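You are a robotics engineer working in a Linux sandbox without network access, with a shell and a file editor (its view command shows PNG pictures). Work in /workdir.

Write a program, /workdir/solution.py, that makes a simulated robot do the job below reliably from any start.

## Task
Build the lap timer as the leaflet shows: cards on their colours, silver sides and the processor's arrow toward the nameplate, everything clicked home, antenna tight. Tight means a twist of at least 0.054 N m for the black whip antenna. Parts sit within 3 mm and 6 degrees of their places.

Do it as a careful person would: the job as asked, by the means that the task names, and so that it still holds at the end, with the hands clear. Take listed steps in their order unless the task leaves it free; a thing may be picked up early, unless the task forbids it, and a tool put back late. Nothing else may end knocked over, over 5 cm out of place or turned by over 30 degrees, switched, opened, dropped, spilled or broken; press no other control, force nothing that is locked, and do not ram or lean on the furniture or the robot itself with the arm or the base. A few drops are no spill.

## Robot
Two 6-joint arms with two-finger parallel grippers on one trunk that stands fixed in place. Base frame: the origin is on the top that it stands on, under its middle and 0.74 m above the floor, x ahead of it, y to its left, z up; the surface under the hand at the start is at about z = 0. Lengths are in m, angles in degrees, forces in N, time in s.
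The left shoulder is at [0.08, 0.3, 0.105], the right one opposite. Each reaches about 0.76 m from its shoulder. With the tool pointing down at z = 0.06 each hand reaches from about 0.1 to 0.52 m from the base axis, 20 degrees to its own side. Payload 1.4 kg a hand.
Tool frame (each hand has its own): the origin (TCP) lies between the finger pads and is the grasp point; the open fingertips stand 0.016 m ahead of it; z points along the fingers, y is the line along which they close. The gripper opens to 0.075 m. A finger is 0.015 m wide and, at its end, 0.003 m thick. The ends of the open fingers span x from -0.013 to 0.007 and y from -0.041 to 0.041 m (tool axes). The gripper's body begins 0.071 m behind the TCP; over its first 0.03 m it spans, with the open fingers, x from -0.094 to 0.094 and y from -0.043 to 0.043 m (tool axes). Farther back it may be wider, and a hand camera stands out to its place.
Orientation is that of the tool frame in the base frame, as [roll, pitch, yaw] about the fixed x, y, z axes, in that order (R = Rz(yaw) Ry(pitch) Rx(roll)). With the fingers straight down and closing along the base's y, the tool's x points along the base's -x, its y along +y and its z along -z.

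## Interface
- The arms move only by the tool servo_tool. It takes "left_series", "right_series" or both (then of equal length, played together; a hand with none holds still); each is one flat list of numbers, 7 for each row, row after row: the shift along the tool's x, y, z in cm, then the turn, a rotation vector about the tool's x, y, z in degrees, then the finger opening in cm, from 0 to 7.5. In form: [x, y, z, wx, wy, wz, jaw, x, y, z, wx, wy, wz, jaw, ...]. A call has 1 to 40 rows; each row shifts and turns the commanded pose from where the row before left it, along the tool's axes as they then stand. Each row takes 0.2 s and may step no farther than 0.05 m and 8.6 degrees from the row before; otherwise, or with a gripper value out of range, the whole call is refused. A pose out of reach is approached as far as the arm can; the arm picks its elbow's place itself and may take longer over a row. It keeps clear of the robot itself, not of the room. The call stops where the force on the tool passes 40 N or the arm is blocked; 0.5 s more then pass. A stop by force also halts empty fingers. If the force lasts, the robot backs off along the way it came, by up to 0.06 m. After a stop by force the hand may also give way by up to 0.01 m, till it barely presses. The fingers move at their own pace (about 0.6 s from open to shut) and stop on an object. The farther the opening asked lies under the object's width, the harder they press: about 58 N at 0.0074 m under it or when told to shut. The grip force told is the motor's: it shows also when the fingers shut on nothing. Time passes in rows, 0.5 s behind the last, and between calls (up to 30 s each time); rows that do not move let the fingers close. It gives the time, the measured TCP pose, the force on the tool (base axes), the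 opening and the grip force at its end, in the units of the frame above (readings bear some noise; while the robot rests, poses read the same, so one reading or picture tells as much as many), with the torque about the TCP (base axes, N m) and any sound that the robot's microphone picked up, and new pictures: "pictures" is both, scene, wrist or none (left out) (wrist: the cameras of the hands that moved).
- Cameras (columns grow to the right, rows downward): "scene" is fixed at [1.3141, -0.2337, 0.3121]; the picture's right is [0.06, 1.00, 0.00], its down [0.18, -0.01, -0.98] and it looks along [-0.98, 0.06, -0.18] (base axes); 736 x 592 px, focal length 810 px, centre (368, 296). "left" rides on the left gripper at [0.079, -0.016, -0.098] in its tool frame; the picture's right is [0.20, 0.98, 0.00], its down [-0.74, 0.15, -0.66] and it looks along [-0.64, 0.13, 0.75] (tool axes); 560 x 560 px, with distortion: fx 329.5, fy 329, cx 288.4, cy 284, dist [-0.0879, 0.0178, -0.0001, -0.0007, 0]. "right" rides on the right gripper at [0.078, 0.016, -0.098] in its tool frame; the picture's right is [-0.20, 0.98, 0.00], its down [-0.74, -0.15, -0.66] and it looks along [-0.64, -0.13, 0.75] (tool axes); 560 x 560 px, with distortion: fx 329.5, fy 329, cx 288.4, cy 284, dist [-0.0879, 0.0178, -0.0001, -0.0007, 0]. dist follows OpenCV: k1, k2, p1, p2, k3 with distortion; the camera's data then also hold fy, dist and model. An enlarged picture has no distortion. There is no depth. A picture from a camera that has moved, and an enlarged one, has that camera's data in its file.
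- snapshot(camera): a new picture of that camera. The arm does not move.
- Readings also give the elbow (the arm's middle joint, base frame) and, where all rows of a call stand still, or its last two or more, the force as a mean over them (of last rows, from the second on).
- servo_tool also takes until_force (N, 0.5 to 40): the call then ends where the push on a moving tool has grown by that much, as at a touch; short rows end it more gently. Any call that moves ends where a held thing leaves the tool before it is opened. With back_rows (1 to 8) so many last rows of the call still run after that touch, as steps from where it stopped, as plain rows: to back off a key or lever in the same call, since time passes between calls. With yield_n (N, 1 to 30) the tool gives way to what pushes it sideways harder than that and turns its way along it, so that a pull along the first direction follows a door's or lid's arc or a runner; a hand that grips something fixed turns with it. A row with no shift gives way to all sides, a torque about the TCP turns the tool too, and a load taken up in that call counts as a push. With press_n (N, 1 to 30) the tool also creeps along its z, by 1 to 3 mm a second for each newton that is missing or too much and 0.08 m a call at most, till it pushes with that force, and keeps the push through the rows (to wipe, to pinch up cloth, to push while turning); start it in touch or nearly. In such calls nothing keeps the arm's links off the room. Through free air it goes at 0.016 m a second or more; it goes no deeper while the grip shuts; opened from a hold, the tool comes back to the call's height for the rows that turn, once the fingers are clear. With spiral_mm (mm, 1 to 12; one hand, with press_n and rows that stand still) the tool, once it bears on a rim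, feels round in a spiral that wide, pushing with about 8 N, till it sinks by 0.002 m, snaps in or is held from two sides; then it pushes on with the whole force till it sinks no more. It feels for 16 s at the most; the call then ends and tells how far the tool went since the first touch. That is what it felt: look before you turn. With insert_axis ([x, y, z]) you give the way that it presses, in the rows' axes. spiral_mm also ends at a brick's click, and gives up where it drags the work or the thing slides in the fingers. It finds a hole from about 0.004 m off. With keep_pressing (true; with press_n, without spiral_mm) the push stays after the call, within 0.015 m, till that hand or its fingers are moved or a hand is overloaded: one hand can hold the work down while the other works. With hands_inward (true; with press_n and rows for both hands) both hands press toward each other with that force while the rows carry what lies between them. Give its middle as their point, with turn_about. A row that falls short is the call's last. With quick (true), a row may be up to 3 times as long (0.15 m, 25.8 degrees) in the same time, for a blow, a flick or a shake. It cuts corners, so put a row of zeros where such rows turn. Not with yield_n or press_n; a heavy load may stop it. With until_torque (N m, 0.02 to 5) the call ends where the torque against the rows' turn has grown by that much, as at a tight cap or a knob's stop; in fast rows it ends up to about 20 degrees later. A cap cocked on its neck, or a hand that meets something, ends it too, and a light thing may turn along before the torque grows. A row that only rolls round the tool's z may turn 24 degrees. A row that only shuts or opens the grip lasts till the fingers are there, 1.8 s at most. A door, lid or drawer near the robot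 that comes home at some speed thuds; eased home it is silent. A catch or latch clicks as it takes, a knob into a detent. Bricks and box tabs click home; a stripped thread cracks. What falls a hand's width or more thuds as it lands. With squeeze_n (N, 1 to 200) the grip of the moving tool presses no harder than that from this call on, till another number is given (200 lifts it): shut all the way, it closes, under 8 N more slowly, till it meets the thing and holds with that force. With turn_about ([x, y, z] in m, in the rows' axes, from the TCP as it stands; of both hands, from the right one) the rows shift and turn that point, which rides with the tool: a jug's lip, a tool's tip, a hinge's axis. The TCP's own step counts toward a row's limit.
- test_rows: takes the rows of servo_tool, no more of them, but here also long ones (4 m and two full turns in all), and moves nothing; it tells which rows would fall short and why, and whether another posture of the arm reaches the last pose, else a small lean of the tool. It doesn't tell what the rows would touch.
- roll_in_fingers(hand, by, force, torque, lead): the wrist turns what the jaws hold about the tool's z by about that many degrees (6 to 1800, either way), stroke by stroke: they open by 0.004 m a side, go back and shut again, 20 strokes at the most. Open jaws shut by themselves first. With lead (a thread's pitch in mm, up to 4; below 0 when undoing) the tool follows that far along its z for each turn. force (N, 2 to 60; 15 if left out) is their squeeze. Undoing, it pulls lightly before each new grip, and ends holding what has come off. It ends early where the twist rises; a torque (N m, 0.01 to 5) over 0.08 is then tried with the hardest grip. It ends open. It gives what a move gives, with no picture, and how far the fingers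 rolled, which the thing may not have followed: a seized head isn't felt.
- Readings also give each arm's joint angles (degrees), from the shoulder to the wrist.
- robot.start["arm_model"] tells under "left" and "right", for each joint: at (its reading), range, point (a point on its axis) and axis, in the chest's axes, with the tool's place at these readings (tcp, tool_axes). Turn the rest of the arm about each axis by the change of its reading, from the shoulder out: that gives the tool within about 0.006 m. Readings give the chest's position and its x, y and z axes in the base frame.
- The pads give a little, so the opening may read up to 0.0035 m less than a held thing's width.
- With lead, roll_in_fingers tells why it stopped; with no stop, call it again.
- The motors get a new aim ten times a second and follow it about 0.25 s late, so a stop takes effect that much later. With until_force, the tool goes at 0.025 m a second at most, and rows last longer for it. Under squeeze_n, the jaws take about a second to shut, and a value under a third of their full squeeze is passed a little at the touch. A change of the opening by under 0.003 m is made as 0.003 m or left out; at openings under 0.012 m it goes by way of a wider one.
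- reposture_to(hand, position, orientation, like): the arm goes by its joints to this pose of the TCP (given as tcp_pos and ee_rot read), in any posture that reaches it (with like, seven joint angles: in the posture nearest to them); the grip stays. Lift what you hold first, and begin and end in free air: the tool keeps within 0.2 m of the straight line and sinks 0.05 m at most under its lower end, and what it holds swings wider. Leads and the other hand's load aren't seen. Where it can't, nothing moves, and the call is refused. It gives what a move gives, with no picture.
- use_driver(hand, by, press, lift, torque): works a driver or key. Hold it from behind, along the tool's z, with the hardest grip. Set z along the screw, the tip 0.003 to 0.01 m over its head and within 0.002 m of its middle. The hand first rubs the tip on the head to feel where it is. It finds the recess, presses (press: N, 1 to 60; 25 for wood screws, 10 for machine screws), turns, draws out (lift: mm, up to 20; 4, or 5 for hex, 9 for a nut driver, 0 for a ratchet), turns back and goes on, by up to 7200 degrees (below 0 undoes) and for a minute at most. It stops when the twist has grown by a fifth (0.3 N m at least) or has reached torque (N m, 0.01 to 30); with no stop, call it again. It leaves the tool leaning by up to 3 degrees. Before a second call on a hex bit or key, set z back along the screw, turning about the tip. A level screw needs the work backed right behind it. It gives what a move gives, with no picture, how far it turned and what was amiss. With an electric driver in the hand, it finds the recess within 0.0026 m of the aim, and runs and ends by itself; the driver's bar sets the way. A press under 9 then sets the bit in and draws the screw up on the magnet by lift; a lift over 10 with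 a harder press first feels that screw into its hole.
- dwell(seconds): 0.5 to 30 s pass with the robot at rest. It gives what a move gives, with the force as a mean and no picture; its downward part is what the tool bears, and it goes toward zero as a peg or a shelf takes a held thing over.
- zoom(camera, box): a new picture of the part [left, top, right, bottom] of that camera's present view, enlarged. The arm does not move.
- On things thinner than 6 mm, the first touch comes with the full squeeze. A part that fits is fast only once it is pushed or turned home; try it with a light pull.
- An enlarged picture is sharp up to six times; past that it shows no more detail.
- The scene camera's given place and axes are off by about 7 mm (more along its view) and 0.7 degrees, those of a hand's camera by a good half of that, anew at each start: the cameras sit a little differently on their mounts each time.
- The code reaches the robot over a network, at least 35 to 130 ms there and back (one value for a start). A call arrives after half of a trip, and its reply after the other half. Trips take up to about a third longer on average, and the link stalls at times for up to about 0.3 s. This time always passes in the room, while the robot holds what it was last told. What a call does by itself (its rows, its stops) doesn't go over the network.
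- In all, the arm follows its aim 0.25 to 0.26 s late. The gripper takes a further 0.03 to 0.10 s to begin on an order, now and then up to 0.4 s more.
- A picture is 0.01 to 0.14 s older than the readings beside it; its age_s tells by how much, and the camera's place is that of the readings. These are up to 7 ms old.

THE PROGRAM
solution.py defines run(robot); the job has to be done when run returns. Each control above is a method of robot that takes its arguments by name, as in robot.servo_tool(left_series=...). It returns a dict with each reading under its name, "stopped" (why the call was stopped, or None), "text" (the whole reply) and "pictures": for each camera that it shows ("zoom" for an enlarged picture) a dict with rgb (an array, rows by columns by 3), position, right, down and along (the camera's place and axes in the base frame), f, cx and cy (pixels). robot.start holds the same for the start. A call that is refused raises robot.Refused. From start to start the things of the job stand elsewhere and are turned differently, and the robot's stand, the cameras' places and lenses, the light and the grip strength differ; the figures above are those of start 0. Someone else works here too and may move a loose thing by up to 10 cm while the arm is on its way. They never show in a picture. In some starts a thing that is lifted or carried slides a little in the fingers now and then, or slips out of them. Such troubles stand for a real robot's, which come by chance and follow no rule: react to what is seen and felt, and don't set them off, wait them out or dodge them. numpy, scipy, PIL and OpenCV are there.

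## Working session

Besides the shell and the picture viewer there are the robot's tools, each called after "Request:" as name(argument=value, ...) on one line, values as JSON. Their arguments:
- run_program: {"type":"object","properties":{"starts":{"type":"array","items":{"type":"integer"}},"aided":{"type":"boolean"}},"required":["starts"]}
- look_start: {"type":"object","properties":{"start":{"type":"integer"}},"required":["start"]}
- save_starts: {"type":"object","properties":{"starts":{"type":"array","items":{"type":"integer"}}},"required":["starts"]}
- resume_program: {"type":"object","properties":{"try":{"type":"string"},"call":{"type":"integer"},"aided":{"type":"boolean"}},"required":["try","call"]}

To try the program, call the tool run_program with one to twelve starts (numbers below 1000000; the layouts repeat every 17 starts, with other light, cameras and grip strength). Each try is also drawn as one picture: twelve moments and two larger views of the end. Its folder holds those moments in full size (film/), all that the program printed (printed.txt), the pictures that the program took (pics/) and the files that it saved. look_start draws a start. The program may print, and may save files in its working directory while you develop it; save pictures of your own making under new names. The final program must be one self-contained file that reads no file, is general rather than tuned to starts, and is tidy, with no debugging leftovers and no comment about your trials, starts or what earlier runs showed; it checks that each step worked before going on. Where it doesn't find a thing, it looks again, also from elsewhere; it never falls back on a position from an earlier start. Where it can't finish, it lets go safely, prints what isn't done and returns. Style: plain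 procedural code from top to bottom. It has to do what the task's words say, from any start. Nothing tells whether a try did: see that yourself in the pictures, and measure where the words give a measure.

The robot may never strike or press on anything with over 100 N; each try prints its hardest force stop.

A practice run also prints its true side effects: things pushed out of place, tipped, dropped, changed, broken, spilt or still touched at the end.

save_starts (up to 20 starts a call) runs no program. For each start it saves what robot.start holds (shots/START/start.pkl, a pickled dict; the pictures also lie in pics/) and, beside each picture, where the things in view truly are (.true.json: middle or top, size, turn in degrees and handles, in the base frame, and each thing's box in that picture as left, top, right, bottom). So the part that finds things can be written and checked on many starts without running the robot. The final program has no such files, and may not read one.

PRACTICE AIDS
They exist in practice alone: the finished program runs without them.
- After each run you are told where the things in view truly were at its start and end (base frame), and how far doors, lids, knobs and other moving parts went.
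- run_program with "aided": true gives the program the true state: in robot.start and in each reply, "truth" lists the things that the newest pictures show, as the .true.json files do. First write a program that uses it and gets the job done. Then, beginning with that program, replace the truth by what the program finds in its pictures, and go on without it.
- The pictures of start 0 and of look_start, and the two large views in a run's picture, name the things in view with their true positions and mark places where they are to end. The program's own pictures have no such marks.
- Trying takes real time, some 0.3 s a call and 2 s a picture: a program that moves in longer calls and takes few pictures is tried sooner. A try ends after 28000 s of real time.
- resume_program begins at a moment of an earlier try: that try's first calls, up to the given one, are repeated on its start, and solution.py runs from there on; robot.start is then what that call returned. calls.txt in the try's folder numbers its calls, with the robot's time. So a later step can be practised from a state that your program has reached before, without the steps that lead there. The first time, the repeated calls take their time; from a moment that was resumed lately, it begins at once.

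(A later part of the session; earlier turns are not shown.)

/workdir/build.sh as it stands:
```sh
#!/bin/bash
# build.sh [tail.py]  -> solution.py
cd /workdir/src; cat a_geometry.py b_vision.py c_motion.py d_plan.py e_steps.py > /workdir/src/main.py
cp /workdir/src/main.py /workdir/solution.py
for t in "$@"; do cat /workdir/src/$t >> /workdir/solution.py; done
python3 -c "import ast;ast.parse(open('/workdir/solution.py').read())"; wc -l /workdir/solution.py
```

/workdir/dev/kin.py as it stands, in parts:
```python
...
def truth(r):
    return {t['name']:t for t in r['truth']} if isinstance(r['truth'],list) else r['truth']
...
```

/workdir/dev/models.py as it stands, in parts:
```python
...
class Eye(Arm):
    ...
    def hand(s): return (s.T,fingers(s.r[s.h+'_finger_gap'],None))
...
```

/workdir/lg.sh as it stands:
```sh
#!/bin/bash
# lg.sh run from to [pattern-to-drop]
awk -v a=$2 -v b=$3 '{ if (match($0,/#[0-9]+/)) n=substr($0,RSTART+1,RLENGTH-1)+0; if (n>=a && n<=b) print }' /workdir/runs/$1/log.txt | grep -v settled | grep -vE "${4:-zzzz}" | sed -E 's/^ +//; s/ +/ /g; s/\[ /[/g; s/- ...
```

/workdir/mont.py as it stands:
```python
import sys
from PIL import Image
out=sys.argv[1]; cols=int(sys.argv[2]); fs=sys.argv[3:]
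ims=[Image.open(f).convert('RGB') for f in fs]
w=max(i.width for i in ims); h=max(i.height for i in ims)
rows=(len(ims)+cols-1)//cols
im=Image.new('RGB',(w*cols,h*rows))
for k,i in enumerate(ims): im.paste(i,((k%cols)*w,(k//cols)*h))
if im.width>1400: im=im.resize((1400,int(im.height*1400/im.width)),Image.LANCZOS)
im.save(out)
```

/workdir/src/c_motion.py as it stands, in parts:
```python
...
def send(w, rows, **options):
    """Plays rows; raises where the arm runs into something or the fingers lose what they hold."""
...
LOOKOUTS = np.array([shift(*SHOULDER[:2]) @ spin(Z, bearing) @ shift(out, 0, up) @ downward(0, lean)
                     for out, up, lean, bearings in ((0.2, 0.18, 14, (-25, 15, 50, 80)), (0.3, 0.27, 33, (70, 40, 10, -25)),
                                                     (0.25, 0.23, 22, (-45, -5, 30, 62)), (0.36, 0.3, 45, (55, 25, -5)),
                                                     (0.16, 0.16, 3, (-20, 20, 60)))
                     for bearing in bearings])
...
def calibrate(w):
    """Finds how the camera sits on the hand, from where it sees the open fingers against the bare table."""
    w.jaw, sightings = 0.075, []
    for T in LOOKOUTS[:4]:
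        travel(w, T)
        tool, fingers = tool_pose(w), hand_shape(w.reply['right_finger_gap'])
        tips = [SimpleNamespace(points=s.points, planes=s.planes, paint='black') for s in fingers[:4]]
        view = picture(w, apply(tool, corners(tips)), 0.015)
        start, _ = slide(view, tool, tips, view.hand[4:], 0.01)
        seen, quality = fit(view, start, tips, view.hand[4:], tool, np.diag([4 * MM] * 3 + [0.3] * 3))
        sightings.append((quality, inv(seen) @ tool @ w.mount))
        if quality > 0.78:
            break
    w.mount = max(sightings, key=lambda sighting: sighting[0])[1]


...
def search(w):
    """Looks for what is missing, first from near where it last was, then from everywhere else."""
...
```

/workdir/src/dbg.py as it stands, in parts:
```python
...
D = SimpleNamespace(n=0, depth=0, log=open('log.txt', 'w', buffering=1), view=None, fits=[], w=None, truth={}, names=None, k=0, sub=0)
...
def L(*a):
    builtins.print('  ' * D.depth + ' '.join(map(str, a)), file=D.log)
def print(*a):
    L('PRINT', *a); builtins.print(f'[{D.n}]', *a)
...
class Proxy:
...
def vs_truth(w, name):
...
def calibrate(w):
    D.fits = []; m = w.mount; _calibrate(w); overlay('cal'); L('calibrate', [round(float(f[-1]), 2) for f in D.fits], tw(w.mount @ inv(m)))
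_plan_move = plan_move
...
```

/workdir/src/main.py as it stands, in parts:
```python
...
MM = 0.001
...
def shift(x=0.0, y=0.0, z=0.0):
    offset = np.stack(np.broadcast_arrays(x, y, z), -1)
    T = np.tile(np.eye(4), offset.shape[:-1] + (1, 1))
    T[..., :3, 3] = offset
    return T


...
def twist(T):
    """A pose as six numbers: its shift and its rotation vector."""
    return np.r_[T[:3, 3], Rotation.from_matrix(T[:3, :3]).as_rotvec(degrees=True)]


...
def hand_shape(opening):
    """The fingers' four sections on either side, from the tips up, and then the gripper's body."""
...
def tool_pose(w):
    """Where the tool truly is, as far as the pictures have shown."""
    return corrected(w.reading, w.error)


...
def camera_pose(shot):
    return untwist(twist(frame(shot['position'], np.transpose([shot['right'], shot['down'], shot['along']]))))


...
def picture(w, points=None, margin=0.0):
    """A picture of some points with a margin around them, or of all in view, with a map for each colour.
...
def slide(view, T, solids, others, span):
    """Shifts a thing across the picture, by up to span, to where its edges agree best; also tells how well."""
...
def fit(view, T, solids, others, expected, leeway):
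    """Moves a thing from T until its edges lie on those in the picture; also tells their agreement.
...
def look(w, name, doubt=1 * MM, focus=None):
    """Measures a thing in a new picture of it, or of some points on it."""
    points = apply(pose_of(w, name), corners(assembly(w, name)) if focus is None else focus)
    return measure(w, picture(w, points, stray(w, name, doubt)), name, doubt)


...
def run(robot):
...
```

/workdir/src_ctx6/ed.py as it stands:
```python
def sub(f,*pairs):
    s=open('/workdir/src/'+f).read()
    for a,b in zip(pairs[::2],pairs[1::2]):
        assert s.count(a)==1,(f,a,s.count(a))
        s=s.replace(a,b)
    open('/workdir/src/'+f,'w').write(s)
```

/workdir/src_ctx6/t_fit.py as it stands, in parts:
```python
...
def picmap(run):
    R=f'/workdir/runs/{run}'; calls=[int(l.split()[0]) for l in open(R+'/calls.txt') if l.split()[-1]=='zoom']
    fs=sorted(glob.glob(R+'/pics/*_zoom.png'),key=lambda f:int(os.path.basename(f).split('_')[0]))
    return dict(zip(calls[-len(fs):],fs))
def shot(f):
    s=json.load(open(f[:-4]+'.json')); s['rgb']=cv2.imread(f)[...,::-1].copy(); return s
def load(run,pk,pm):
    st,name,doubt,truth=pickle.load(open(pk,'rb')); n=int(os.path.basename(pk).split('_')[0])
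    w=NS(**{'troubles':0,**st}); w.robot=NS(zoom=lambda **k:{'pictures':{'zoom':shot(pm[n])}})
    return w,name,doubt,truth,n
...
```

View /workdir/pics/m.png

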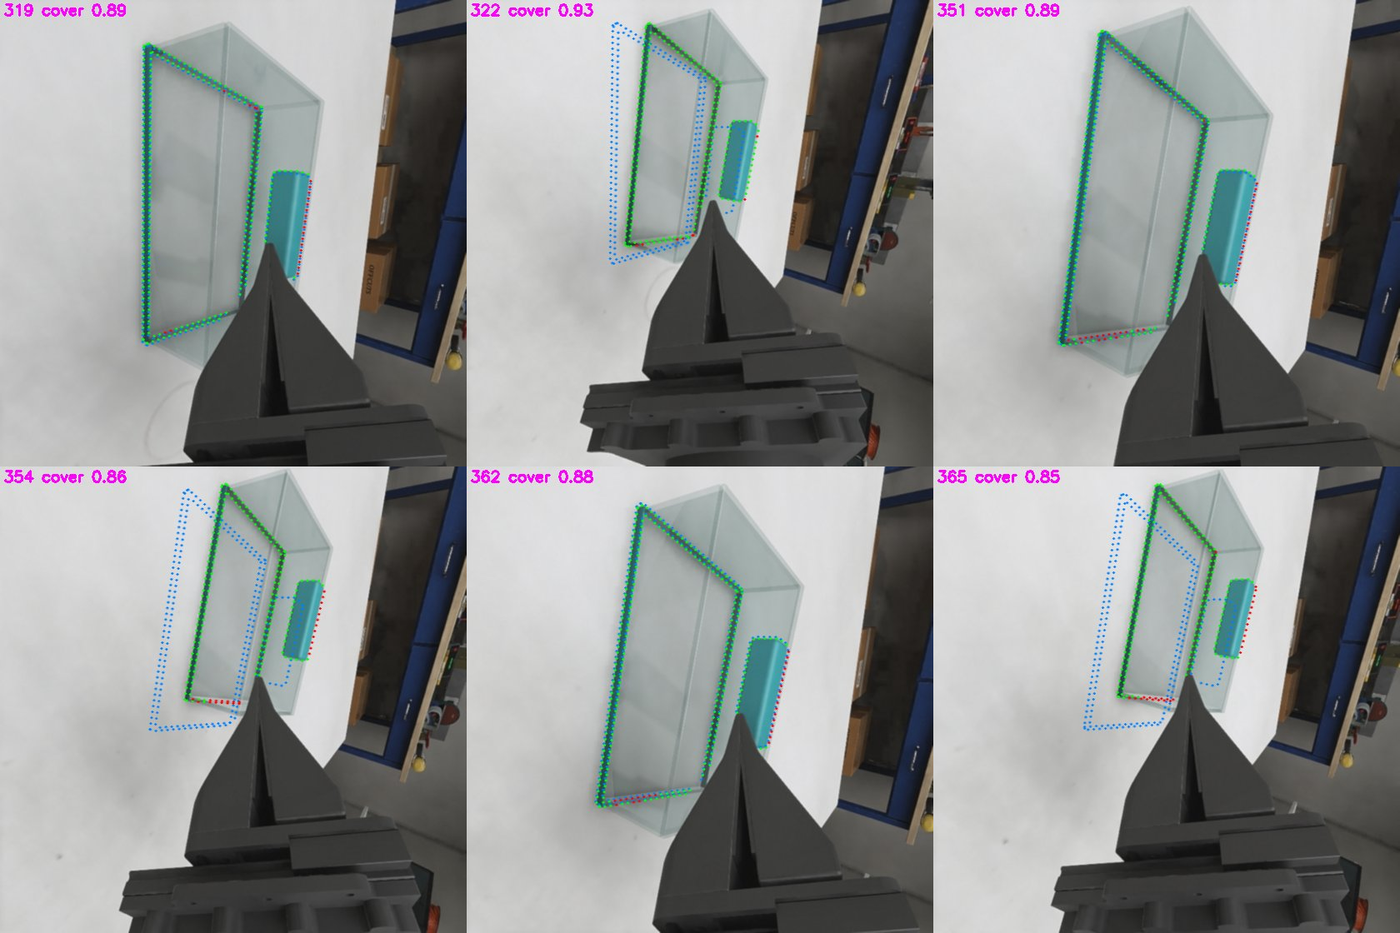

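```bash
cd /workdir; ls runs/029_start45/*cal* runs/029_start45/pics | head -12; python3 mont.py pics/m.png 4 runs/029_start45/*cal*.jpg runs/029_start34/*cal*.jpg  $(ls runs/029_start45/pics/*zoom.png | sort -t/ -k4 -n | head -4) $(ls runs/029_start34/pics/*zoom.png | sort -t/ -k4 -n | head -2) runs/029_start45/v0364_antenna*.jpg runs/029_start45/v0372_*.jpg runs/029_start45/v0379*
```

```text
runs/029_start45/calls.txt
runs/029_start45/v0012_cal.jpg

runs/029_start45/pics:
000_left.json
000_left.png
000_right.json
000_right.png
000_scene.json
000_scene.png
003_zoom.json
003_zoom.png
```

View /workdir/pics/m.png

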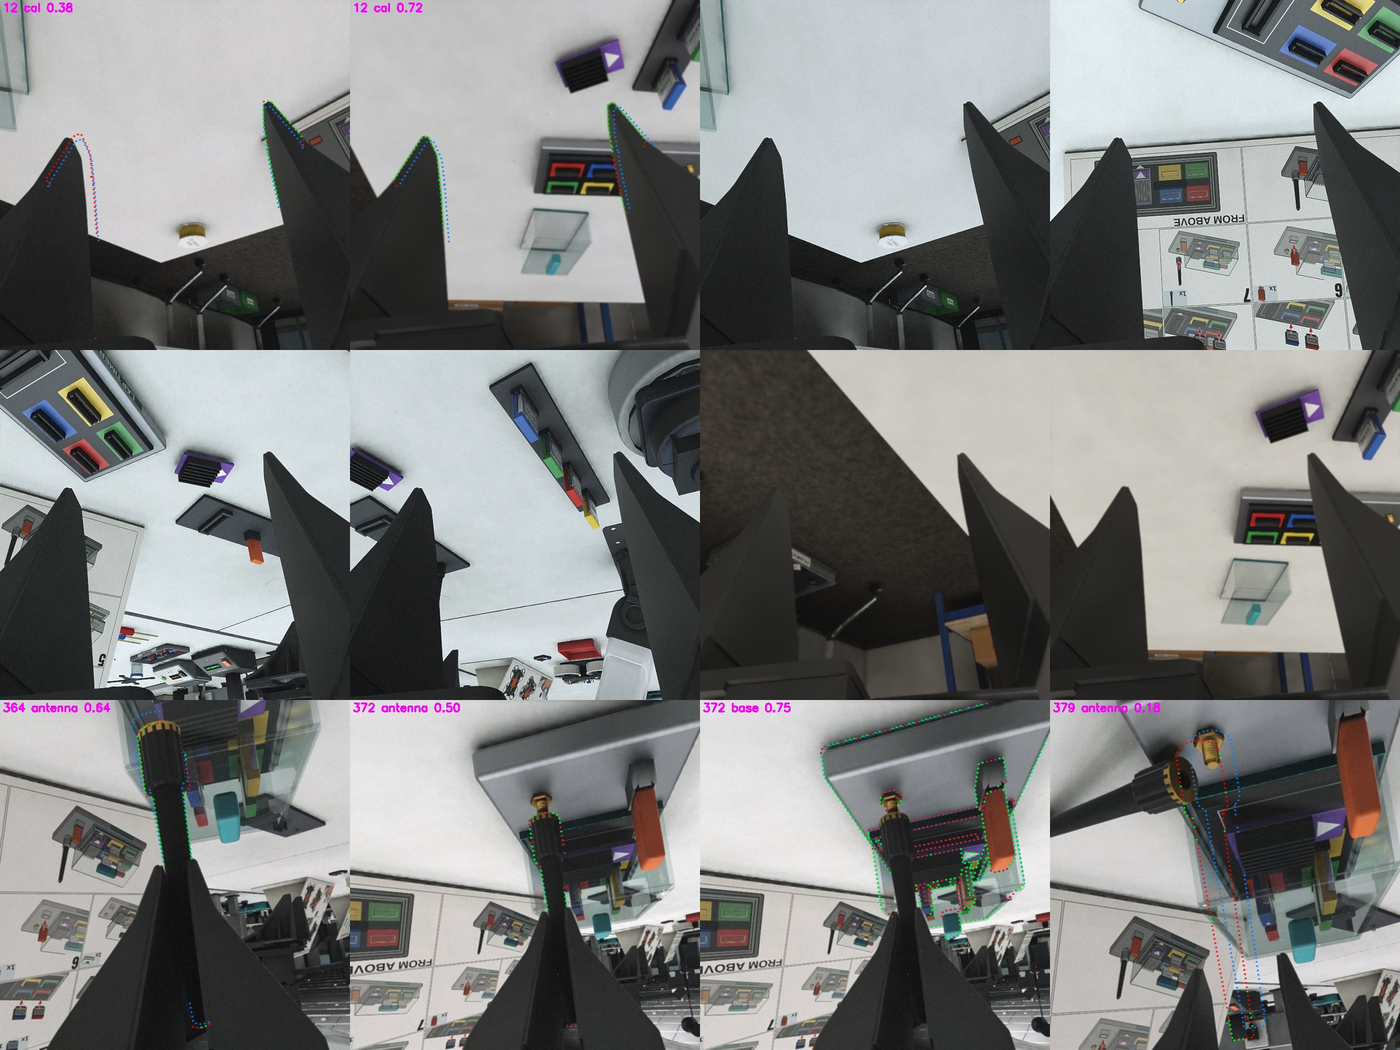

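```bash
cd /workdir/src; cat > t_cal.py <<'EOF'
import sys,glob,pickle,os,re,t_fit as t, main as m, numpy as np, cv2
from numpy.linalg import inv
from types import SimpleNamespace as NS
from multiprocessing import Pool
def job(run):
    pm=t.picmap(run); pk=sorted(glob.glob(f'/workdir/runs/{run}/st/*.pkl'))[0]; log=open(f'/workdir/runs/{run}/log.txt').read()
    k=len(re.search(r'^calibrate (\[.*?\]|\S+)',log,re.M).group(1).split(',')); out=[]
    for n in sorted(pm)[:k]:
        w,*_=t.load(run,pk,pm); w.robot.zoom=lambda **a:{'pictures':{'zoom':t.shot(pm[n])}}
        w.mount=inv(w.first_reading)@m.camera_pose(w.lens); w.reply['right_finger_gap']=0.075; w.error=np.eye(4)
        view=m.picture(w); tool=m.tool_pose(w)
        tips=[NS(points=s.points,planes=s.planes,paint='black') for s in m.hand_shape(0.075)[:4]]
        res=[]
        for d in (-8,-4,0,4,8):
            st,_=m.slide(view,m.shift(*view.camera[:3,2]*d*1e-3)@tool,tips,view.hand[4:],0.01)
            seen,q=m.fit(view,st,tips,view.hand[4:],tool,np.diag([4e-3]*3+[0.3]*3)); res.append((q,m.twist(inv(seen)@tool)[:3]*1000))
        b=max(res,key=lambda r:r[0]); out.append(f"{res[2][0]:.2f}>{b[0]:.2f}{b[1]}")
    return run[2:]+' '+' '.join(out)
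if __name__=='__main__':
    print('\n'.join(Pool(2).map(job,[os.path.basename(r) for a in sys.argv[1:] for r in sorted(glob.glob('/workdir/runs/'+a))])))
EOF
OMP_NUM_THREADS=1 python3 t_cal.py '02[579]_start*'
```

```text
5_start1 0.79>0.80[ 2.8 -2.6  3.3]
5_start2 0.52>0.52[-2.9  1.1  0.5]
5_start3 0.70>0.70[-0.1 -4.1  0.5]
5_start4 0.78>0.78[-4.  -1.6  3.8]
5_start5 0.84>0.84[-3.   1.4  4.7]
5_start6 0.61>0.61[ 2.4  2.4 -6. ]
7_start10 0.45>0.45[2.1 1.5 1. ]
7_start11 0.70>0.70[ 0.1 -1.8  1.6]
7_start12 0.63>0.63[3.3 2.6 3. ]
7_start13 0.58>0.58[ 3.8 -3.9 -0.9]
7_start15 0.79>0.79[-4.1  1.8  3.9]
7_start16 0.50>0.50[ 0.2 -3.3 -1. ]
7_start7 0.82>0.82[ 0.3 -0.6  0.1]
7_start8 0.82>0.82[-1.1  1.1 -0.7]
7_start9 0.59>0.59[ 3.2 -0.7 -0.6]
9_start34 0.45>0.45[-1.5  1.5 -1.8] 0.72>0.72[-1.8  1.6 -1.3] 0.66>0.66[-1.8  1.6 -1.2] 0.69>0.69[-1.8  1.6 -1.5]
9_start35 0.33>0.33[0.9 6.5 1.3] 0.60>0.60[0.7 6.6 1.1] 0.66>0.66[0.7 6.6 0.9] 0.53>0.53[0.7 6.6 1. ]
9_start36 0.52>0.52[0.7 1.6 0.4] 0.82>0.82[0.6 1.6 1. ]
9_start37 0.74>0.74[-0.9  2.2 -5.3] 0.72>0.72[-0.9  2.2 -5.4] 0.47>0.47[-1.   2.1 -5.2] 0.44>0.45[-1.1  1.9 -4.4]
9_start38 0.31>0.31[ 0.  -4.4  0.6] 0.82>0.82[-3.6 -3.1  6.5]
9_start39 0.47>0.47[-1.5 -4.6  3.6] 0.78>0.78[-1.5 -4.6  3.8] 0.66>0.66[-1.5 -4.5  3.9] 0.76>0.76[-1.3 -4.5  3.9]
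9_start40 0.61>0.61[-1.6  0.6  4.3] 0.68>0.68[-1.6  0.6  4.7] 0.65>0.65[-1.6  0.6  4.5] 0.66>0.66[-1.7  0.6  4.7]
9_start43 0.49>0.49[-2.2 -2.   0.1] 0.76>0.76[-2.3 -2.   0.5] 0.68>0.68[-2.3 -2.   0.4] 0.80>0.80[-2.3 -2.   0.5]
9_start44 0.37>0.40[-1.   0.2 -0.2] 0.81>0.81[ 1.1 -0.5 -3.8]
9_start45 0.38>0.79[-6.6  0.8  5.9] 0.36>0.75[-6.5  0.8  5.8] 0.32>0.70[-6.6  0.8  5.9] 0.34>0.59[-6.5  0.8  5.5]
9_start46 0.31>0.37[ 1.   2.2 -1. ] 0.72>0.73[0.7 2.6 3.3] 0.56>0.56[0.6 2.6 3.2] 0.59>0.60[0.7 2.6 3.3]
9_start50 0.40>0.44[1.7 1.8 4. ] 0.82>0.82[0.8 2.  5.4]
```

```bash
cd /workdir/src; PYTHONPATH=. python3 - <<'EOF'
from ed import sub
sub('c_motion.py',"for T in LOOKOUTS[:4]:","for T in LOOKOUTS[[1, 2, 3, 0]]:",
"""        start, _ = slide(view, tool, tips, view.hand[4:], 0.01)
        seen, quality = fit(view, start, tips, view.hand[4:], tool, np.diag([4 * MM] * 3 + [0.3] * 3))
        sightings.append((quality, inv(seen) @ tool @ w.mount))
        if quality > 0.78:
            break
    w.mount = max(sightings, key=lambda sighting: sighting[0])[1]
""","""        for depth in np.arange(-12, 13, 4) * MM:
            start, _ = slide(view, shift(*view.camera[:3, 2] * depth) @ tool, tips, view.hand[4:], 0.01)
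            seen, quality = fit(view, start, tips, view.hand[4:], tool, np.diag([4 * MM] * 3 + [0.3] * 3))
            if quality > best:
                best, mount = quality, inv(seen) @ tool @ w.mount
        if best > 0.7:
            break
    w.mount = mount
""","w.jaw, sightings = 0.075, []","w.jaw, best, mount = 0.075, 0, w.mount")
sub('dbg.py',"[round(float(f[-1]), 2) for f in D.fits]","[round(float(max(f[-1] for f in D.fits[i:i + 7])), 2) for i in range(0, len(D.fits), 7)]")
EOF
cat > probe.py <<'EOF'
def run(robot):
    robot = Proxy(robot); D.n = 372
    state, _, _, D.truth = pickle.load(open('/workdir/runs/029_start45/st/372_antenna.pkl', 'rb'))
    w = SimpleNamespace(**state, robot=robot); w.reply = {**w.reply, **robot.start}
    for i in range(8):
        d = -tool_pose(w)[2, :3] * 0.2
        send(w, [[*d, 0, 0, 0, 0]] * 1)
        L(w.reply['right_joint angles'], w.reply['text'][-200:] if i == 3 else '')
        look(w, 'base'); L(D.truth['black whip antenna']['centre'], vs_truth(w, 'antenna'))
EOF
../build.sh dbg.py probe.py
```

```text
1628 /workdir/solution.py
```

Request:
resume_program(try="029_start45", call=372, aided=true)

```text
start 45: the program crashed; ended at 386 s after 2 calls; force stops 0; side effects: lt antenna is still touched; picture: runs/030_start45/film.png
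truly, at the start (base frame, m): timer base middle [0.288, -0.185, 0.015], turned -114.0 degrees; red receiver card middle [0.103, 0.069, 0.025], turned -82.0 degrees; blue receiver card middle [0.116, -0.03, 0.025], turned -82.0 degrees; green receiver card middle [0.109, 0.02, 0.025], turned -82.0 degrees; yellow receiver card middle [0.096, 0.119, 0.025], turned -82.0 degrees; purple processor board middle [0.291, -0.017, 0.01], turned -161.0 degrees; clear cover middle [0.181, -0.527, 0.035], turned -53.0 degrees; orange log stick middle [0.35, 0.126, 0.03], turned -84.0 degrees; black whip antenna middle [0.343, 0.189, 0.059], turned 6.0 degrees; leaflet middle [0.546, -0.197, 0.133], turned -83.0 degrees; small parts stand middle [0.35, 0.121, 0.009], turned -84.0 degrees; receiver stand middle [0.106, 0.045, 0.007], turned -82.0 degrees; wire reel middle [0.63, -0.62, 0.013], turned -10.0 degrees
truly, at the end (base frame, m): timer base middle [0.289, -0.185, 0.015], turned -114.0 degrees; red receiver card middle [0.335, -0.129, 0.042], turned -115.0 degrees; blue receiver card middle [0.316, -0.171, 0.042], turned -115.0 degrees; green receiver card middle [0.301, -0.113, 0.042], turned -114.0 degrees; yellow receiver card middle [0.282, -0.155, 0.042], turned -114.0 degrees; purple processor board middle [0.278, -0.209, 0.034], turned -115.0 degrees; clear cover middle [0.298, -0.164, 0.051], turned 66.0 degrees; orange log stick middle [0.232, -0.248, 0.04], turned -115.0 degrees; black whip antenna middle [0.278, -0.268, 0.08], turned -21.0 degrees; small parts stand middle [0.351, 0.121, 0.009], turned -84.0 degrees; leaflet middle [0.546, -0.197, 0.133], turned -83.0 degrees; receiver stand middle [0.106, 0.044, 0.007], turned -82.0 degrees
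Traceback (most recent call last):
  File "solution.py", line 1628, in run
    look(w, 'base'); L(D.truth['black whip antenna']['centre'], vs_truth(w, 'antenna'))
    ~~~~^^^^^^^^^^^
  File "solution.py", line 662, in look
    return measure(w, picture(w, points, stray(w, name, doubt)), name, doubt)
  File "solution.py", line 1562, in measure
    pickle.dump(({**snapshot(w), 'blocked': None, 'lane': []}, name, doubt, D.truth), open(f"st/{D.n}_{name}.pkl", 'wb'))
                    ~~~~~~~~^^^
  File "solution.py", line 1558, in snapshot
    state['lens'] = {**w.lens, 'rgb': np.zeros((560, 1, 1), np.uint8)}; state['blocked'] = w.blocked.astype(bool)
                                                                                           ^^^^^^^^^^^^^^^^
AttributeError: 'NoneType' object has no attribute 'astype'
```

```bash
cd /workdir/src; sed -i "s/w.reply = {\*\*w.reply, \*\*robot.start}$/w.reply = {**w.reply, **robot.start}; w.blocked = np.zeros(MAP_SIZE)/" probe.py; ../build.sh dbg.py probe.py
```

```text
1628 /workdir/solution.py
```

Request:
resume_program(try="029_start45", call=372, aided=true)

```text
start 45: the program ran to its end; ended at 396 s after 16 calls; force stops 0; side effects: lt antenna is still touched; picture: runs/031_start45/film.png
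truly, at the start (base frame, m): timer base middle [0.288, -0.185, 0.015], turned -114.0 degrees; red receiver card middle [0.103, 0.069, 0.025], turned -82.0 degrees; blue receiver card middle [0.116, -0.03, 0.025], turned -82.0 degrees; green receiver card middle [0.109, 0.02, 0.025], turned -82.0 degrees; yellow receiver card middle [0.096, 0.119, 0.025], turned -82.0 degrees; purple processor board middle [0.291, -0.017, 0.01], turned -161.0 degrees; clear cover middle [0.181, -0.527, 0.035], turned -53.0 degrees; orange log stick middle [0.35, 0.126, 0.03], turned -84.0 degrees; black whip antenna middle [0.343, 0.189, 0.059], turned 6.0 degrees; leaflet middle [0.546, -0.197, 0.133], turned -83.0 degrees; small parts stand middle [0.35, 0.121, 0.009], turned -84.0 degrees; receiver stand middle [0.106, 0.045, 0.007], turned -82.0 degrees; wire reel middle [0.63, -0.62, 0.013], turned -10.0 degrees
truly, at the end (base frame, m): timer base middle [0.289, -0.185, 0.015], turned -114.0 degrees; red receiver card middle [0.335, -0.129, 0.042], turned -115.0 degrees; blue receiver card middle [0.316, -0.171, 0.042], turned -115.0 degrees; green receiver card middle [0.301, -0.113, 0.042], turned -114.0 degrees; yellow receiver card middle [0.282, -0.155, 0.042], turned -114.0 degrees; purple processor board middle [0.278, -0.209, 0.034], turned -115.0 degrees; clear cover middle [0.298, -0.164, 0.051], turned 66.0 degrees; orange log stick middle [0.232, -0.248, 0.04], turned -115.0 degrees; black whip antenna middle [0.284, -0.267, 0.08], turned -21.0 degrees; small parts stand middle [0.351, 0.121, 0.009], turned -84.0 degrees; leaflet middle [0.546, -0.197, 0.133], turned -83.0 degrees; receiver stand middle [0.106, 0.044, 0.007], turned -82.0 degrees
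```

```bash
cd /workdir; cat runs/031_start45/log.txt | sed -E 's/^ +//; s/ +/ /g; s/\[ /[/g' | grep -v 'look base' | cut -c1-260;  python3 mont.py pics/m.png 4 $(ls runs/031_start45/pics/*zoom.png)
```

```text
#373 t386 1r [1.5 0. 1.4 0. 0. 0. ] j0 -> (274,-281,94 h-113 s132) g8.6 F[0. 0.9 5.1] Mz-0.04 sl25 
[-20.9, -19.3, 0.0, 132.8, 62.5, 42.2, -85.3] 
[0.278, -0.268, 0.08] | inbase est [81.3 24.2 81.7] true [80.3 23.7 80. ] yaw 0.2/93.0 tilt 0.2/2
#375 t388 1r [1.5 0. 1.4 0. 0. 0. ] j0 -> (274,-281,94 h-113 s132) g8.6 F[-0.1 0.5 2.5] Mz-0.02 sl26 
[-20.9, -19.3, 0.0, 132.8, 62.3, 42.1, -85.3] 
[0.278, -0.268, 0.08] | inbase est [81.1 24.7 81.7] true [80.3 23.7 80. ] yaw 0.1/93.0 tilt 0.4/2
#377 t389 1r [1.5 0. 1.4 0. 0. 0. ] j0 -> (275,-281,94 h-114 s131) g8.6 F[-0.7 0.1 4.5] Mz0.04 sl26 
[-21.1, -19.2, 0.0, 133.0, 61.9, 41.6, -85.1] 
[0.279, -0.268, 0.08] | inbase est [80.6 25.5 81.7] true [79.9 24.6 80. ] yaw -0.1/93.0 tilt 0.8/3
#379 t390 1r [1.5 0. 1.3 0. 0. 0. ] j0 -> (276,-281,94 h-113 s131) g8.5 F[0.2 -1. 5.5] Mz0.03 sl27 
[-21.3, -19.4, 0.0, 133.3, 61.4, 41.2, -85.2] elbow: [-0.0031, -0.2749, 0.3539]
right joints allow a turn about the tool's z of: [220.0, -30.0]
chest position: [-0.0001, 0.0, 0.1051]
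chest axes: [[1.0, 0.0, 0.0], [0.0, 1.0, 0.0], [0.0, 0.0, 1.0]]
[0.281, -0.268, 0.08] | inbase est [80.3 26.9 81.8] true [79.1 26.5 80. ] yaw -0.3/93.0 tilt 1.4/3
#381 t392 1r [1.5 0. 1.3 0. 0. 0. ] j0 -> (277,-280,94 h-113 s131) g8.5 F[-0.6 -1.5 5.7] Mz-0.01 sl27 
[-21.2, -19.7, 0.0, 133.6, 61.0, 41.1, -84.9] 
[0.281, -0.268, 0.08] | inbase est [80.2 27.2 81.8] true [79.1 26.5 80. ] yaw -0.5/93.0 tilt 1.7/3
#383 t393 1r [1.5 0. 1.3 0. 0. 0. ] j0 -> (277,-281,94 h-113 s131) g8.6 F[-0.2 -0.3 7.9] Mz0.06 sl27 
[-21.3, -19.6, 0.0, 133.6, 60.7, 40.9, -84.9] 
[0.282, -0.268, 0.08] | inbase est [79.8 27.7 81.8] true [78.7 27.4 80. ] yaw -0.8/93.0 tilt 1.9/3
#385 t395 1r [1.5 0. 1.3 0. 0. 0. ] j0 -> (278,-280,93 h-113 s130) g8.4 F[1.3 -3.1 10.8] Mz-0.02 sl28 
[-21.5, -19.6, 0.0, 133.9, 60.3, 40.5, -84.9] 
[0.283, -0.268, 0.08] | inbase est [78.9 28.3 81.8] true [78.3 28.3 80. ] yaw -0.8/93.0 tilt 2.3/3
#387 t396 1r [1.5 0. 1.3 0. 0. 0. ] j0 -> (280,-280,93 h-112 s130) g8.3 F[-1. -1.4 10. ] Mz-0.01 sl28 
[-21.5, -19.6, 0.0, 134.2, 59.7, 39.9, -85.0] 
[0.284, -0.267, 0.08] | inbase est [77.7 29.5 81.7] true [76.9 28.8 80. ] yaw -0.8/93.0 tilt 3.1/2
```

```bash
cd /workdir; ./lg.sh 029_start45 383 514 '^ *#[0-9]+ t|leaflet|stand|look base|travel|let_go|back_off' | sed -E 's/ d[0-9]+ dr[0-9.]+//' | cut -c1-170
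```

```text
>search @383
#392 find antenna q 0.34 0.39 0.33 0.39 0.26 0.24 0.25 0.24 0.00 0.16 0.00 0.00 0.13 0.00 0.00 0.00 
#401 find antenna q 0.21 0.25 0.26 0.30 0.16 0.24 0.17 0.16 0.34 0.34 0.38 0.34 0.30 0.21 0.00 0.00 
#409 find antenna q 0.36 0.29 0.14 0.22 0.00 0.00 0.00 0.00 0.14 0.36 0.34 0.33 0.00 0.00 0.00 0.00 
#414 find antenna q 0.83 0.34 0.44 0.44 FOUND (278,-269,16 h93 s96) | err [-10.1 1.1 -6.2] yaw -123.2 tilt 96.4/103
>move_part ('antenna', True) @414
>plan_move antenna 
PRINT antenna: no way to move the antenna
>move_part ('antenna', True) @414
>plan_move antenna 
PRINT antenna: no way to move the antenna
>move_part ('antenna', True) @414
>plan_move antenna 
PRINT antenna: no way to move the antenna
>search @414
#422 find antenna q 0.22 0.37 0.27 0.30 0.26 0.38 0.23 0.20 0.00 0.00 0.00 0.00 0.10 0.00 0.10 0.12 
#430 find antenna q 0.45 0.25 0.26 0.25 0.26 0.17 0.17 0.21 0.36 0.35 0.42 0.34 0.28 0.07 0.28 0.24 
#437 find antenna q 0.34 0.29 0.08 0.19 0.00 0.00 0.00 0.00 0.00 0.00 0.00 0.00 0.35 0.17 0.34 0.33 
#442 find antenna q 0.83 0.36 0.15 0.15 FOUND (274,-270,24 h93 s95) | err [-14.2 0.6 3.7] yaw -122.9 tilt 95.0/103
>move_part ('antenna', True) @442
>plan_move antenna 
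grasp [0 10 56] lean 90 z[0 -10 0] w10 -> table (325,-486,8 h166 s90)
>grip antenna 
#445 look antenna q 0.61 0.82 OK [-0.5 5.5 9.1 6.9 0.4 -0.9] | err [-11.5 0.9 -1.7] yaw -122.4 tilt 101.4/103
#447 look antenna q 0.82 OK [0 2.9 -1.8 1.1 0 -0.1] | err [-11.6 0.9 -1.4] yaw -122.4 tilt 101.8/103
>close_in antenna 
#449 look antenna q 0.82 OK [-0.6 -0.7 -0.6 0.7 -0.2 0.2] | err [-11.7 0.8 -1 ] yaw -122.6 tilt 102.2/103
PRINT antenna: the fingers have not closed on the antenna as they should
>move_part ('antenna', True) @453
>plan_move antenna 
grasp [0 10 56] lean 90 z[0 -10 0] w10 -> table (383,-417,8 h-36 s90)
>grip antenna 
#456 look antenna q 0.00 0.00 0.07 0.07 0.00 0.05 0.00 FAIL [0 0 0 0 0 0] | err [-36.7 64.8 9 ] yaw 149.4 tilt 102.2/93
#457 look antenna q 0.00 0.10 0.13 0.00 0.13 0.11 0.00 FAIL [0 0 0 0 0 0] | err [-36.7 64.8 9 ] yaw 149.4 tilt 102.2/93
PRINT antenna: the antenna is not where it was
>search @460
#467 find antenna q 0.40 0.36 0.44 0.45 0.26 0.68 0.28 0.22 FOUND (306,-363,8 h125 s90) | err [-16.2 -2.2 2.1] yaw -179.2 tilt 90.0/93
>move_part ('antenna', True) @467
>plan_move antenna 
grasp [0 10 56] lean 90 z[0 -10 0] w10 -> table (346,-422,8 h-48 s90)
>grip antenna 
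#471 look antenna q 0.68 0.81 OK [-0.4 -6.5 9.4 2.8 -1.7 2.5] | err [-12 -1.4 0.8] yaw 179.2 tilt 93.2/93
PRINT antenna: the antenna needs another grasp
>move_part ('antenna', True) @474
>plan_move antenna 
PRINT antenna: no way to move the antenna
>search @477
#484 find antenna q 0.30 0.53 0.23 0.28 0.00 0.00 0.00 0.00 0.00 0.00 0.00 0.00 0.36 0.46 0.13 0.41 
#491 find antenna q 0.23 0.52 0.24 0.24 0.21 0.21 0.21 0.21 0.33 0.33 0.33 0.33 0.42 0.40 0.15 0.32 
#496 find antenna q 0.61 0.21 0.13 0.12 FOUND (305,-363,8 h124 s88) | err [-16.9 -2.5 4.1] yaw -180.0 tilt 87.8/93
>move_part ('antenna', True) @496
>plan_move antenna 
grasp [0 9.7 58.6] lean 75 z[0 -9.7 -2.6] w10 -> table (374,-458,8 h-168 s90)
>grip antenna 
#500 look antenna q 0.70 0.80 OK [1.8 -1.2 4.1 2.5 -0.2 0.2] | err [-15.7 -1.2 1.8] yaw 179.9 tilt 90.3/93
PRINT antenna: the antenna needs another grasp
>move_part ('antenna', True) @503
>plan_move antenna 
PRINT antenna: no way to move the antenna
>move_part ('antenna', True) @506
>plan_move antenna 
PRINT antenna: no way to move the antenna
>move_part ('antenna', True) @509
>plan_move antenna 
PRINT antenna: no way to move the antenna
>withdraw 
PRINT Not done: antenna
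```

```bash
cd /workdir; ./lg.sh 029_start50 220 380 '^ *#[0-9]+ t|leaflet|stand|look base|travel|let_go|back_off' | sed -E 's/ d[0-9]+ dr[0-9.]+//' | cut -c1-170
```

```text
#220 look green card q 0.83 OK [0.2 0.2 0 0.1 -0.2 -0.2] | inbase est [-70 -19 42.5] true [-69.5 -18.3 42 ] yaw -0.2/-1.0 tilt 0.2/0
PRINT The green card is home.
>move_part ('processor', True) @220
>plan_move processor 
grasp [0 5.3 22.9] lean 8 z[0 -1.3 -9.9] w30 -> base (26,0,24 h0 s0)
>grip processor 
#224 look processor q 0.00 0.02 0.18 0.19 0.30 0.14 0.00 FAIL [0 0 0 0 0 0] | err [-69.8 68.1 6.6] yaw -14.5 tilt 18.6/25
#225 look processor q 0.02 0.10 0.16 0.17 0.48 0.19 0.00 FAIL [0 0 0 0 0 0] | err [-69.8 68.1 6.6] yaw -14.5 tilt 18.6/25
PRINT processor: the processor is not where it was
>search @228
#233 find processor q 0.80 0.41 0.40 0.30 FOUND (408,-108,2 h-149 s25) | err [3.9 4.6 1.3] yaw 4.2 tilt 24.5/25
>move_part ('processor', True) @233
>plan_move processor 
grasp [3.8 6 27.2] lean 22 z[-3.8 0 -9.2] w36 -> table (435,-82,0 h-56 s0)
>grip processor 
#237 look processor q 0.90 OK [5.7 -1.8 6.8 -1.2 -0.8 -0.2] | err [2.9 4.6 1.6] yaw 4.0 tilt 25.2/25
#239 look processor q 0.92 OK [0.1 0.9 0.6 0.2 0.1 -0.7] | err [2.9 4.6 1.5] yaw 3.6 tilt 25.1/25
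>close_in processor 
#241 look processor q 0.93 OK [-0.3 0.5 -0.1 0.5 0.2 -0.8] | err [2.9 4.6 1.3] yaw 3.0 tilt 25.0/25
#243 look processor q 0.33 0.49 0.53 0.23 0.44 0.28 0.93 OK [0 -0.5 -0.3 0 12.1 0.6] | err [3.2 4.8 1.3] yaw 3.2 tilt 15.3/12
#245 look processor q 0.27 0.45 0.70 0.21 0.12 0.32 0.89 OK [-1.2 0.5 -1.2 0.4 12.1 0 ] | err [2.6 4.8 0.9] yaw 4.0 tilt 6.8/0
#247 look processor q 0.28 0.48 0.52 0.24 0.11 0.53 0.85 OK [-0.4 0.6 -0.8 0.9 9.6 -0.3] | err [3.3 5.3 0 ] yaw 3.7 tilt 0.0/9
#249 look processor q 0.24 0.49 0.50 0.16 0.11 0.56 0.73 OK [-2.4 -0.5 -1.8 0.3 16 -0.4] | err [3.3 5.3 0.6] yaw 3.4 tilt 10.7/25
#251 look processor q 0.54 0.55 0.60 0.17 0.14 0.36 0.17 OK [1 0.1 -1.5 0.6 -0.8 0.1] | err [3.3 5.4 0.7] yaw 3.5 tilt 10.3/25
>lift processor 
#255 look processor q 0.68 0.68 OK [-0.5 1.3 -1.6 0.2 -0.2 0 ] | inbase est [140.9 131.1 37.5] true [131.8 136.2 37 ] yaw -176.0/-178.0 tilt 9.6/23
>plan_move processor 
grasp [4.9 5.8 30.6] lean 24 z[-4 -0.1 -9.2] w36 -> table (440,-67,0 h171 s0)
>put processor 
#259 look processor q 0.89 OK [1.2 0.2 0.9 0.2 0 -0.2] | inbase est [190.9 155.5 40.9] true [182.6 161.7 42 ] yaw 145.4/145.0 tilt 0.2/14
#266 look processor q 0.38 0.53 0.90 OK [4.2 4.6 -2.6 8 12.4 3.8] | err [-4.2 4.8 3.4] yaw 2.7 tilt 13.6/25
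>move_part ('processor', True) @266
>plan_move processor 
grasp [0 5.3 22.9] lean 8 z[0 -1.3 -9.9] w30 -> base (26,0,24 h0 s0)
>grip processor 
#270 look processor q 0.85 OK [-3.7 -2.5 -6 0.4 1.6 1.6] | err [-2.5 5.4 3.7] yaw 4.4 tilt 15.0/25
#272 look processor q 0.47 0.66 OK [-6.3 -4.8 -0.6 -0.6 -0.3 0 ] | err [-2.2 5.5 3.6] yaw 4.4 tilt 14.7/25
>close_in processor 
#274 look processor q 0.50 0.63 0.64 0.29 0.41 0.38 0.45 OK [-3.1 -2.1 0.2 0.1 0.1 -0.2] | err [-1.9 5.8 3.6] yaw 4.2 tilt 14.7/25
#276 look processor q 0.69 0.69 OK [-0.3 0 -0.1 0.1 0 -0.1] | err [-1.8 5.8 3.6] yaw 4.1 tilt 14.8/25
#278 look processor q 0.71 0.71 OK [-0.2 -0.3 0.4 0.1 0 -0.1] | err [-1.8 5.9 3.7] yaw 4.1 tilt 14.8/25
#280 look processor q 0.72 0.72 OK [-0.1 -0.3 -0.2 0 0 0 ] | err [-1.7 6 3.6] yaw 4.0 tilt 14.8/25
#282 look processor q 0.73 0.73 OK [-0.1 -0.1 -1.7 0 -0.1 -0.1] | err [-1.5 6 3.6] yaw 3.9 tilt 14.7/25
PRINT processor: stopped in row 3 (right hand): the force on the tool passed its limit at 42 N (the readings are from after the stop); the commanded pose is now the measu
>move_part ('processor', True) @286
>plan_move processor 
grasp [0 5.3 22.9] lean 8 z[0 -1.3 -9.9] w30 -> base (26,0,24 h0 s0)
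>grip processor 
#289 look processor q 0.22 0.61 0.61 0.60 0.60 0.61 0.62 OK [16.9 8.5 3.2 -1.4 1.1 -2 ] | err [-4 4.8 3 ] yaw 4.0 tilt 15.2/25
#291 look processor q 0.38 0.58 0.64 0.43 0.43 0.19 0.39 OK [-4.4 -0.8 1 0.6 -0.5 0.5] | err [-3.5 4.9 3.2] yaw 4.3 tilt 15.0/25
>close_in processor 
#293 look processor q 0.52 0.51 0.59 0.27 0.39 0.35 0.29 OK [-1.9 -0.6 0.4 1.1 -0.7 0.4] | err [-3 5.1 3.5] yaw 4.5 tilt 14.9/25
#295 look processor q 0.74 0.74 OK [-0.9 0 -0.4 0.9 0.3 -0.5] | err [-2.8 5.3 3.7] yaw 4.1 tilt 15.4/25
#297 look processor q 0.77 OK [0 0.4 0.4 0.3 0.1 -0.3] | err [-2.8 5.2 3.8] yaw 3.8 tilt 15.7/25
#299 look processor q 0.77 OK [-0.4 -0.2 0 0.1 0 -0.1] | err [-2.6 5.3 3.8] yaw 3.7 tilt 15.7/25
#301 look processor q 0.75 OK [-0.3 -0.2 -0.7 -0.1 0 -0.1] | err [-2.4 5.3 3.7] yaw 3.6 tilt 15.6/25
#303 look processor q 0.75 0.75 OK [-0.3 -0.1 -0.8 0 0 0 ] | err [-2.2 5.2 3.7] yaw 3.6 tilt 15.6/25
PRINT processor: stopped in row 3 (right hand): the force on the tool passed its limit at 41 N (the readings are from after the stop); the commanded pose is now the measu
>move_part ('processor', True) @307
>plan_move processor 
grasp [0 6.6 22.7] lean 15 z[0 -2.6 -9.7] w30 -> base (26,0,24 h0 s0)
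>grip processor 
#311 look processor q 0.21 0.81 OK [15.2 11.9 6.5 1.9 0.4 -2.5] | err [-2.2 3.3 4 ] yaw 5.3 tilt 17.2/25
#313 look processor q 0.82 OK [-1.1 -6.3 -3.4 -0.3 -0.1 0 ] | err [-2 3.5 4 ] yaw 5.3 tilt 17.0/25
>close_in processor 
#315 look processor q 0.47 0.67 OK [-3.2 -1.3 1.5 0.1 -0.1 -0.1] | err [-1.7 3.6 4 ] yaw 5.2 tilt 17.0/25
#317 look processor q 0.67 0.67 OK [-1.5 -0.2 -1.7 -0.2 -0.1 -0.2] | err [-1.3 3.5 4 ] yaw 5.1 tilt 16.9/25
#319 look processor q 0.67 0.67 OK [0.1 -0.3 -0.3 0 0 -0.1] | err [-1.3 3.6 4 ] yaw 5.0 tilt 16.8/25
#321 look processor q 0.71 0.71 OK [0.2 0 0 0 -0.1 0 ] | err [-1.4 3.6 4 ] yaw 4.9 tilt 16.7/25
#323 look processor q 0.71 0.71 OK [0 -0.3 -0.1 0 -0.1 0 ] | err [-1.3 3.8 3.9] yaw 4.9 tilt 16.7/25
#325 look processor q 0.69 0.70 OK [0.8 0 -2.4 0.2 -0.2 0.1] | err [-1.4 3.6 4 ] yaw 5.0 tilt 16.6/25
PRINT processor: stopped in row 3 (right hand): the force on the tool passed its limit at 43 N (the readings are from after the stop); the commanded pose is now the measu
>search @329
#335 find processor q 0.65 0.49 0.39 0.29 FOUND (377,-115,4 h174 s17) | err [-47.7 -36.1 3.9] yaw 7.1 tilt 16.9/25
>move_part ('processor', True) @335
>plan_move processor 
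grasp [0 4 23] lean 0 z[0 0 -10] w30 -> base (26,0,24 h0 s0)
>grip processor 
#339 look processor q 0.00 0.00 0.17 0.01 0.16 0.08 0.00 FAIL [0 0 0 0 0 0] | err [-47.7 -36.1 3.9] yaw 7.1 tilt 16.9/25
#340 look processor q 0.00 0.00 0.44 0.25 0.49 0.15 0.21 FAIL [0 0 0 0 0 0] | err [-47.7 -36.1 3.9] yaw 7.1 tilt 16.9/25
PRINT processor: the processor is not where it was
>search @343
#350 find processor q 0.69 0.09 0.19 0.11 FOUND (375,-95,4 h173 s16) | err [-48.7 -16.1 3.7] yaw 5.7 tilt 15.9/25
>move_part ('processor', True) @350
>plan_move processor 
grasp [0 6.6 22.7] lean 15 z[0 -2.6 -9.7] w30 -> base (26,0,24 h0 s0)
>grip processor 
#353 look processor q 0.00 0.00 0.07 0.17 0.35 0.01 0.00 FAIL [0 0 0 0 0 0] | err [-48.7 -16.1 3.7] yaw 5.7 tilt 15.9/25
#354 look processor q 0.00 0.40 0.59 0.58 0.40 0.56 0.49 OK [-45.4 -29.1 10 1.4 0.8 -0.2] | err [-9.2 5.1 4.3] yaw 5.6 tilt 17.0/25
#356 look processor q 0.00 0.09 0.10 0.07 0.08 0.12 0.08 FAIL [0 0 0 0 0 0] | err [-20.2 5.1 4.3] yaw 4.6 tilt 17.0/25
#357 look processor q 0.00 0.09 0.09 0.07 0.07 0.11 0.11 FAIL [0 0 0 0 0 0] | err [-20.2 5.1 4.3] yaw 4.6 tilt 17.0/25
#358 look processor q 0.07 0.12 0.10 0.13 0.12 0.75 0.14 OK [-8.9 -0.5 11.1 -0.1 -49.3 0 ] | err [-9.1 5.6 6.3] yaw -4.5 tilt 35.9/25
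>close_in processor 
#360 look processor q 0.03 0.04 0.05 0.07 0.04 0.18 0.13 FAIL [0 0 0 0 0 0] | err [-10.1 6.6 1.3] yaw -175.5 tilt 35.9/90
#361 look processor q 0.03 0.09 0.12 0.18 0.03 0.20 0.13 FAIL [0 0 0 0 0 0] | err [-10.1 6.6 1.3] yaw -175.5 tilt 35.9/90
#362 look processor q 0.03 0.18 0.15 0.16 0.18 0.17 0.13 FAIL [0 0 0 0 0 0] | err [-10.1 6.6 1.3] yaw -175.5 tilt 35.9/90
PRINT processor: the processor is not where it was
>search @365
#371 find processor q 0.61 0.29 0.35 0.46 FOUND (368,-108,21 h42 s97) | err [-56.7 -32.6 4.6] yaw 63.1 tilt 97.3/90
>move_part ('processor', True) @371
>plan_move processor 
PRINT processor: no way to move the processor
>move_part ('processor', True) @371
>plan_move processor 
PRINT processor: no way to move the processor
>search @371
#378 find processor q 0.61 0.34 0.33 0.37 FOUND (373,-85,20 h28 s100) | err [-51.9 -9.1 3.6] yaw 49.1 tilt 99.7/90
>move_part ('processor', True) @378
>plan_move processor 
PRINT processor: no way to move the processor
>move_part ('processor', True) @378
>plan_move processor 
PRINT processor: no way to move the processor
>move_part ('processor', True) @378
>plan_move processor 
PRINT processor: no way to move the processor
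>move_part ('processor', True) @378
>plan_move processor 
PRINT processor: no way to move the processor
>withdraw 
PRINT Not done: processor, cover, log stick, antenna
```

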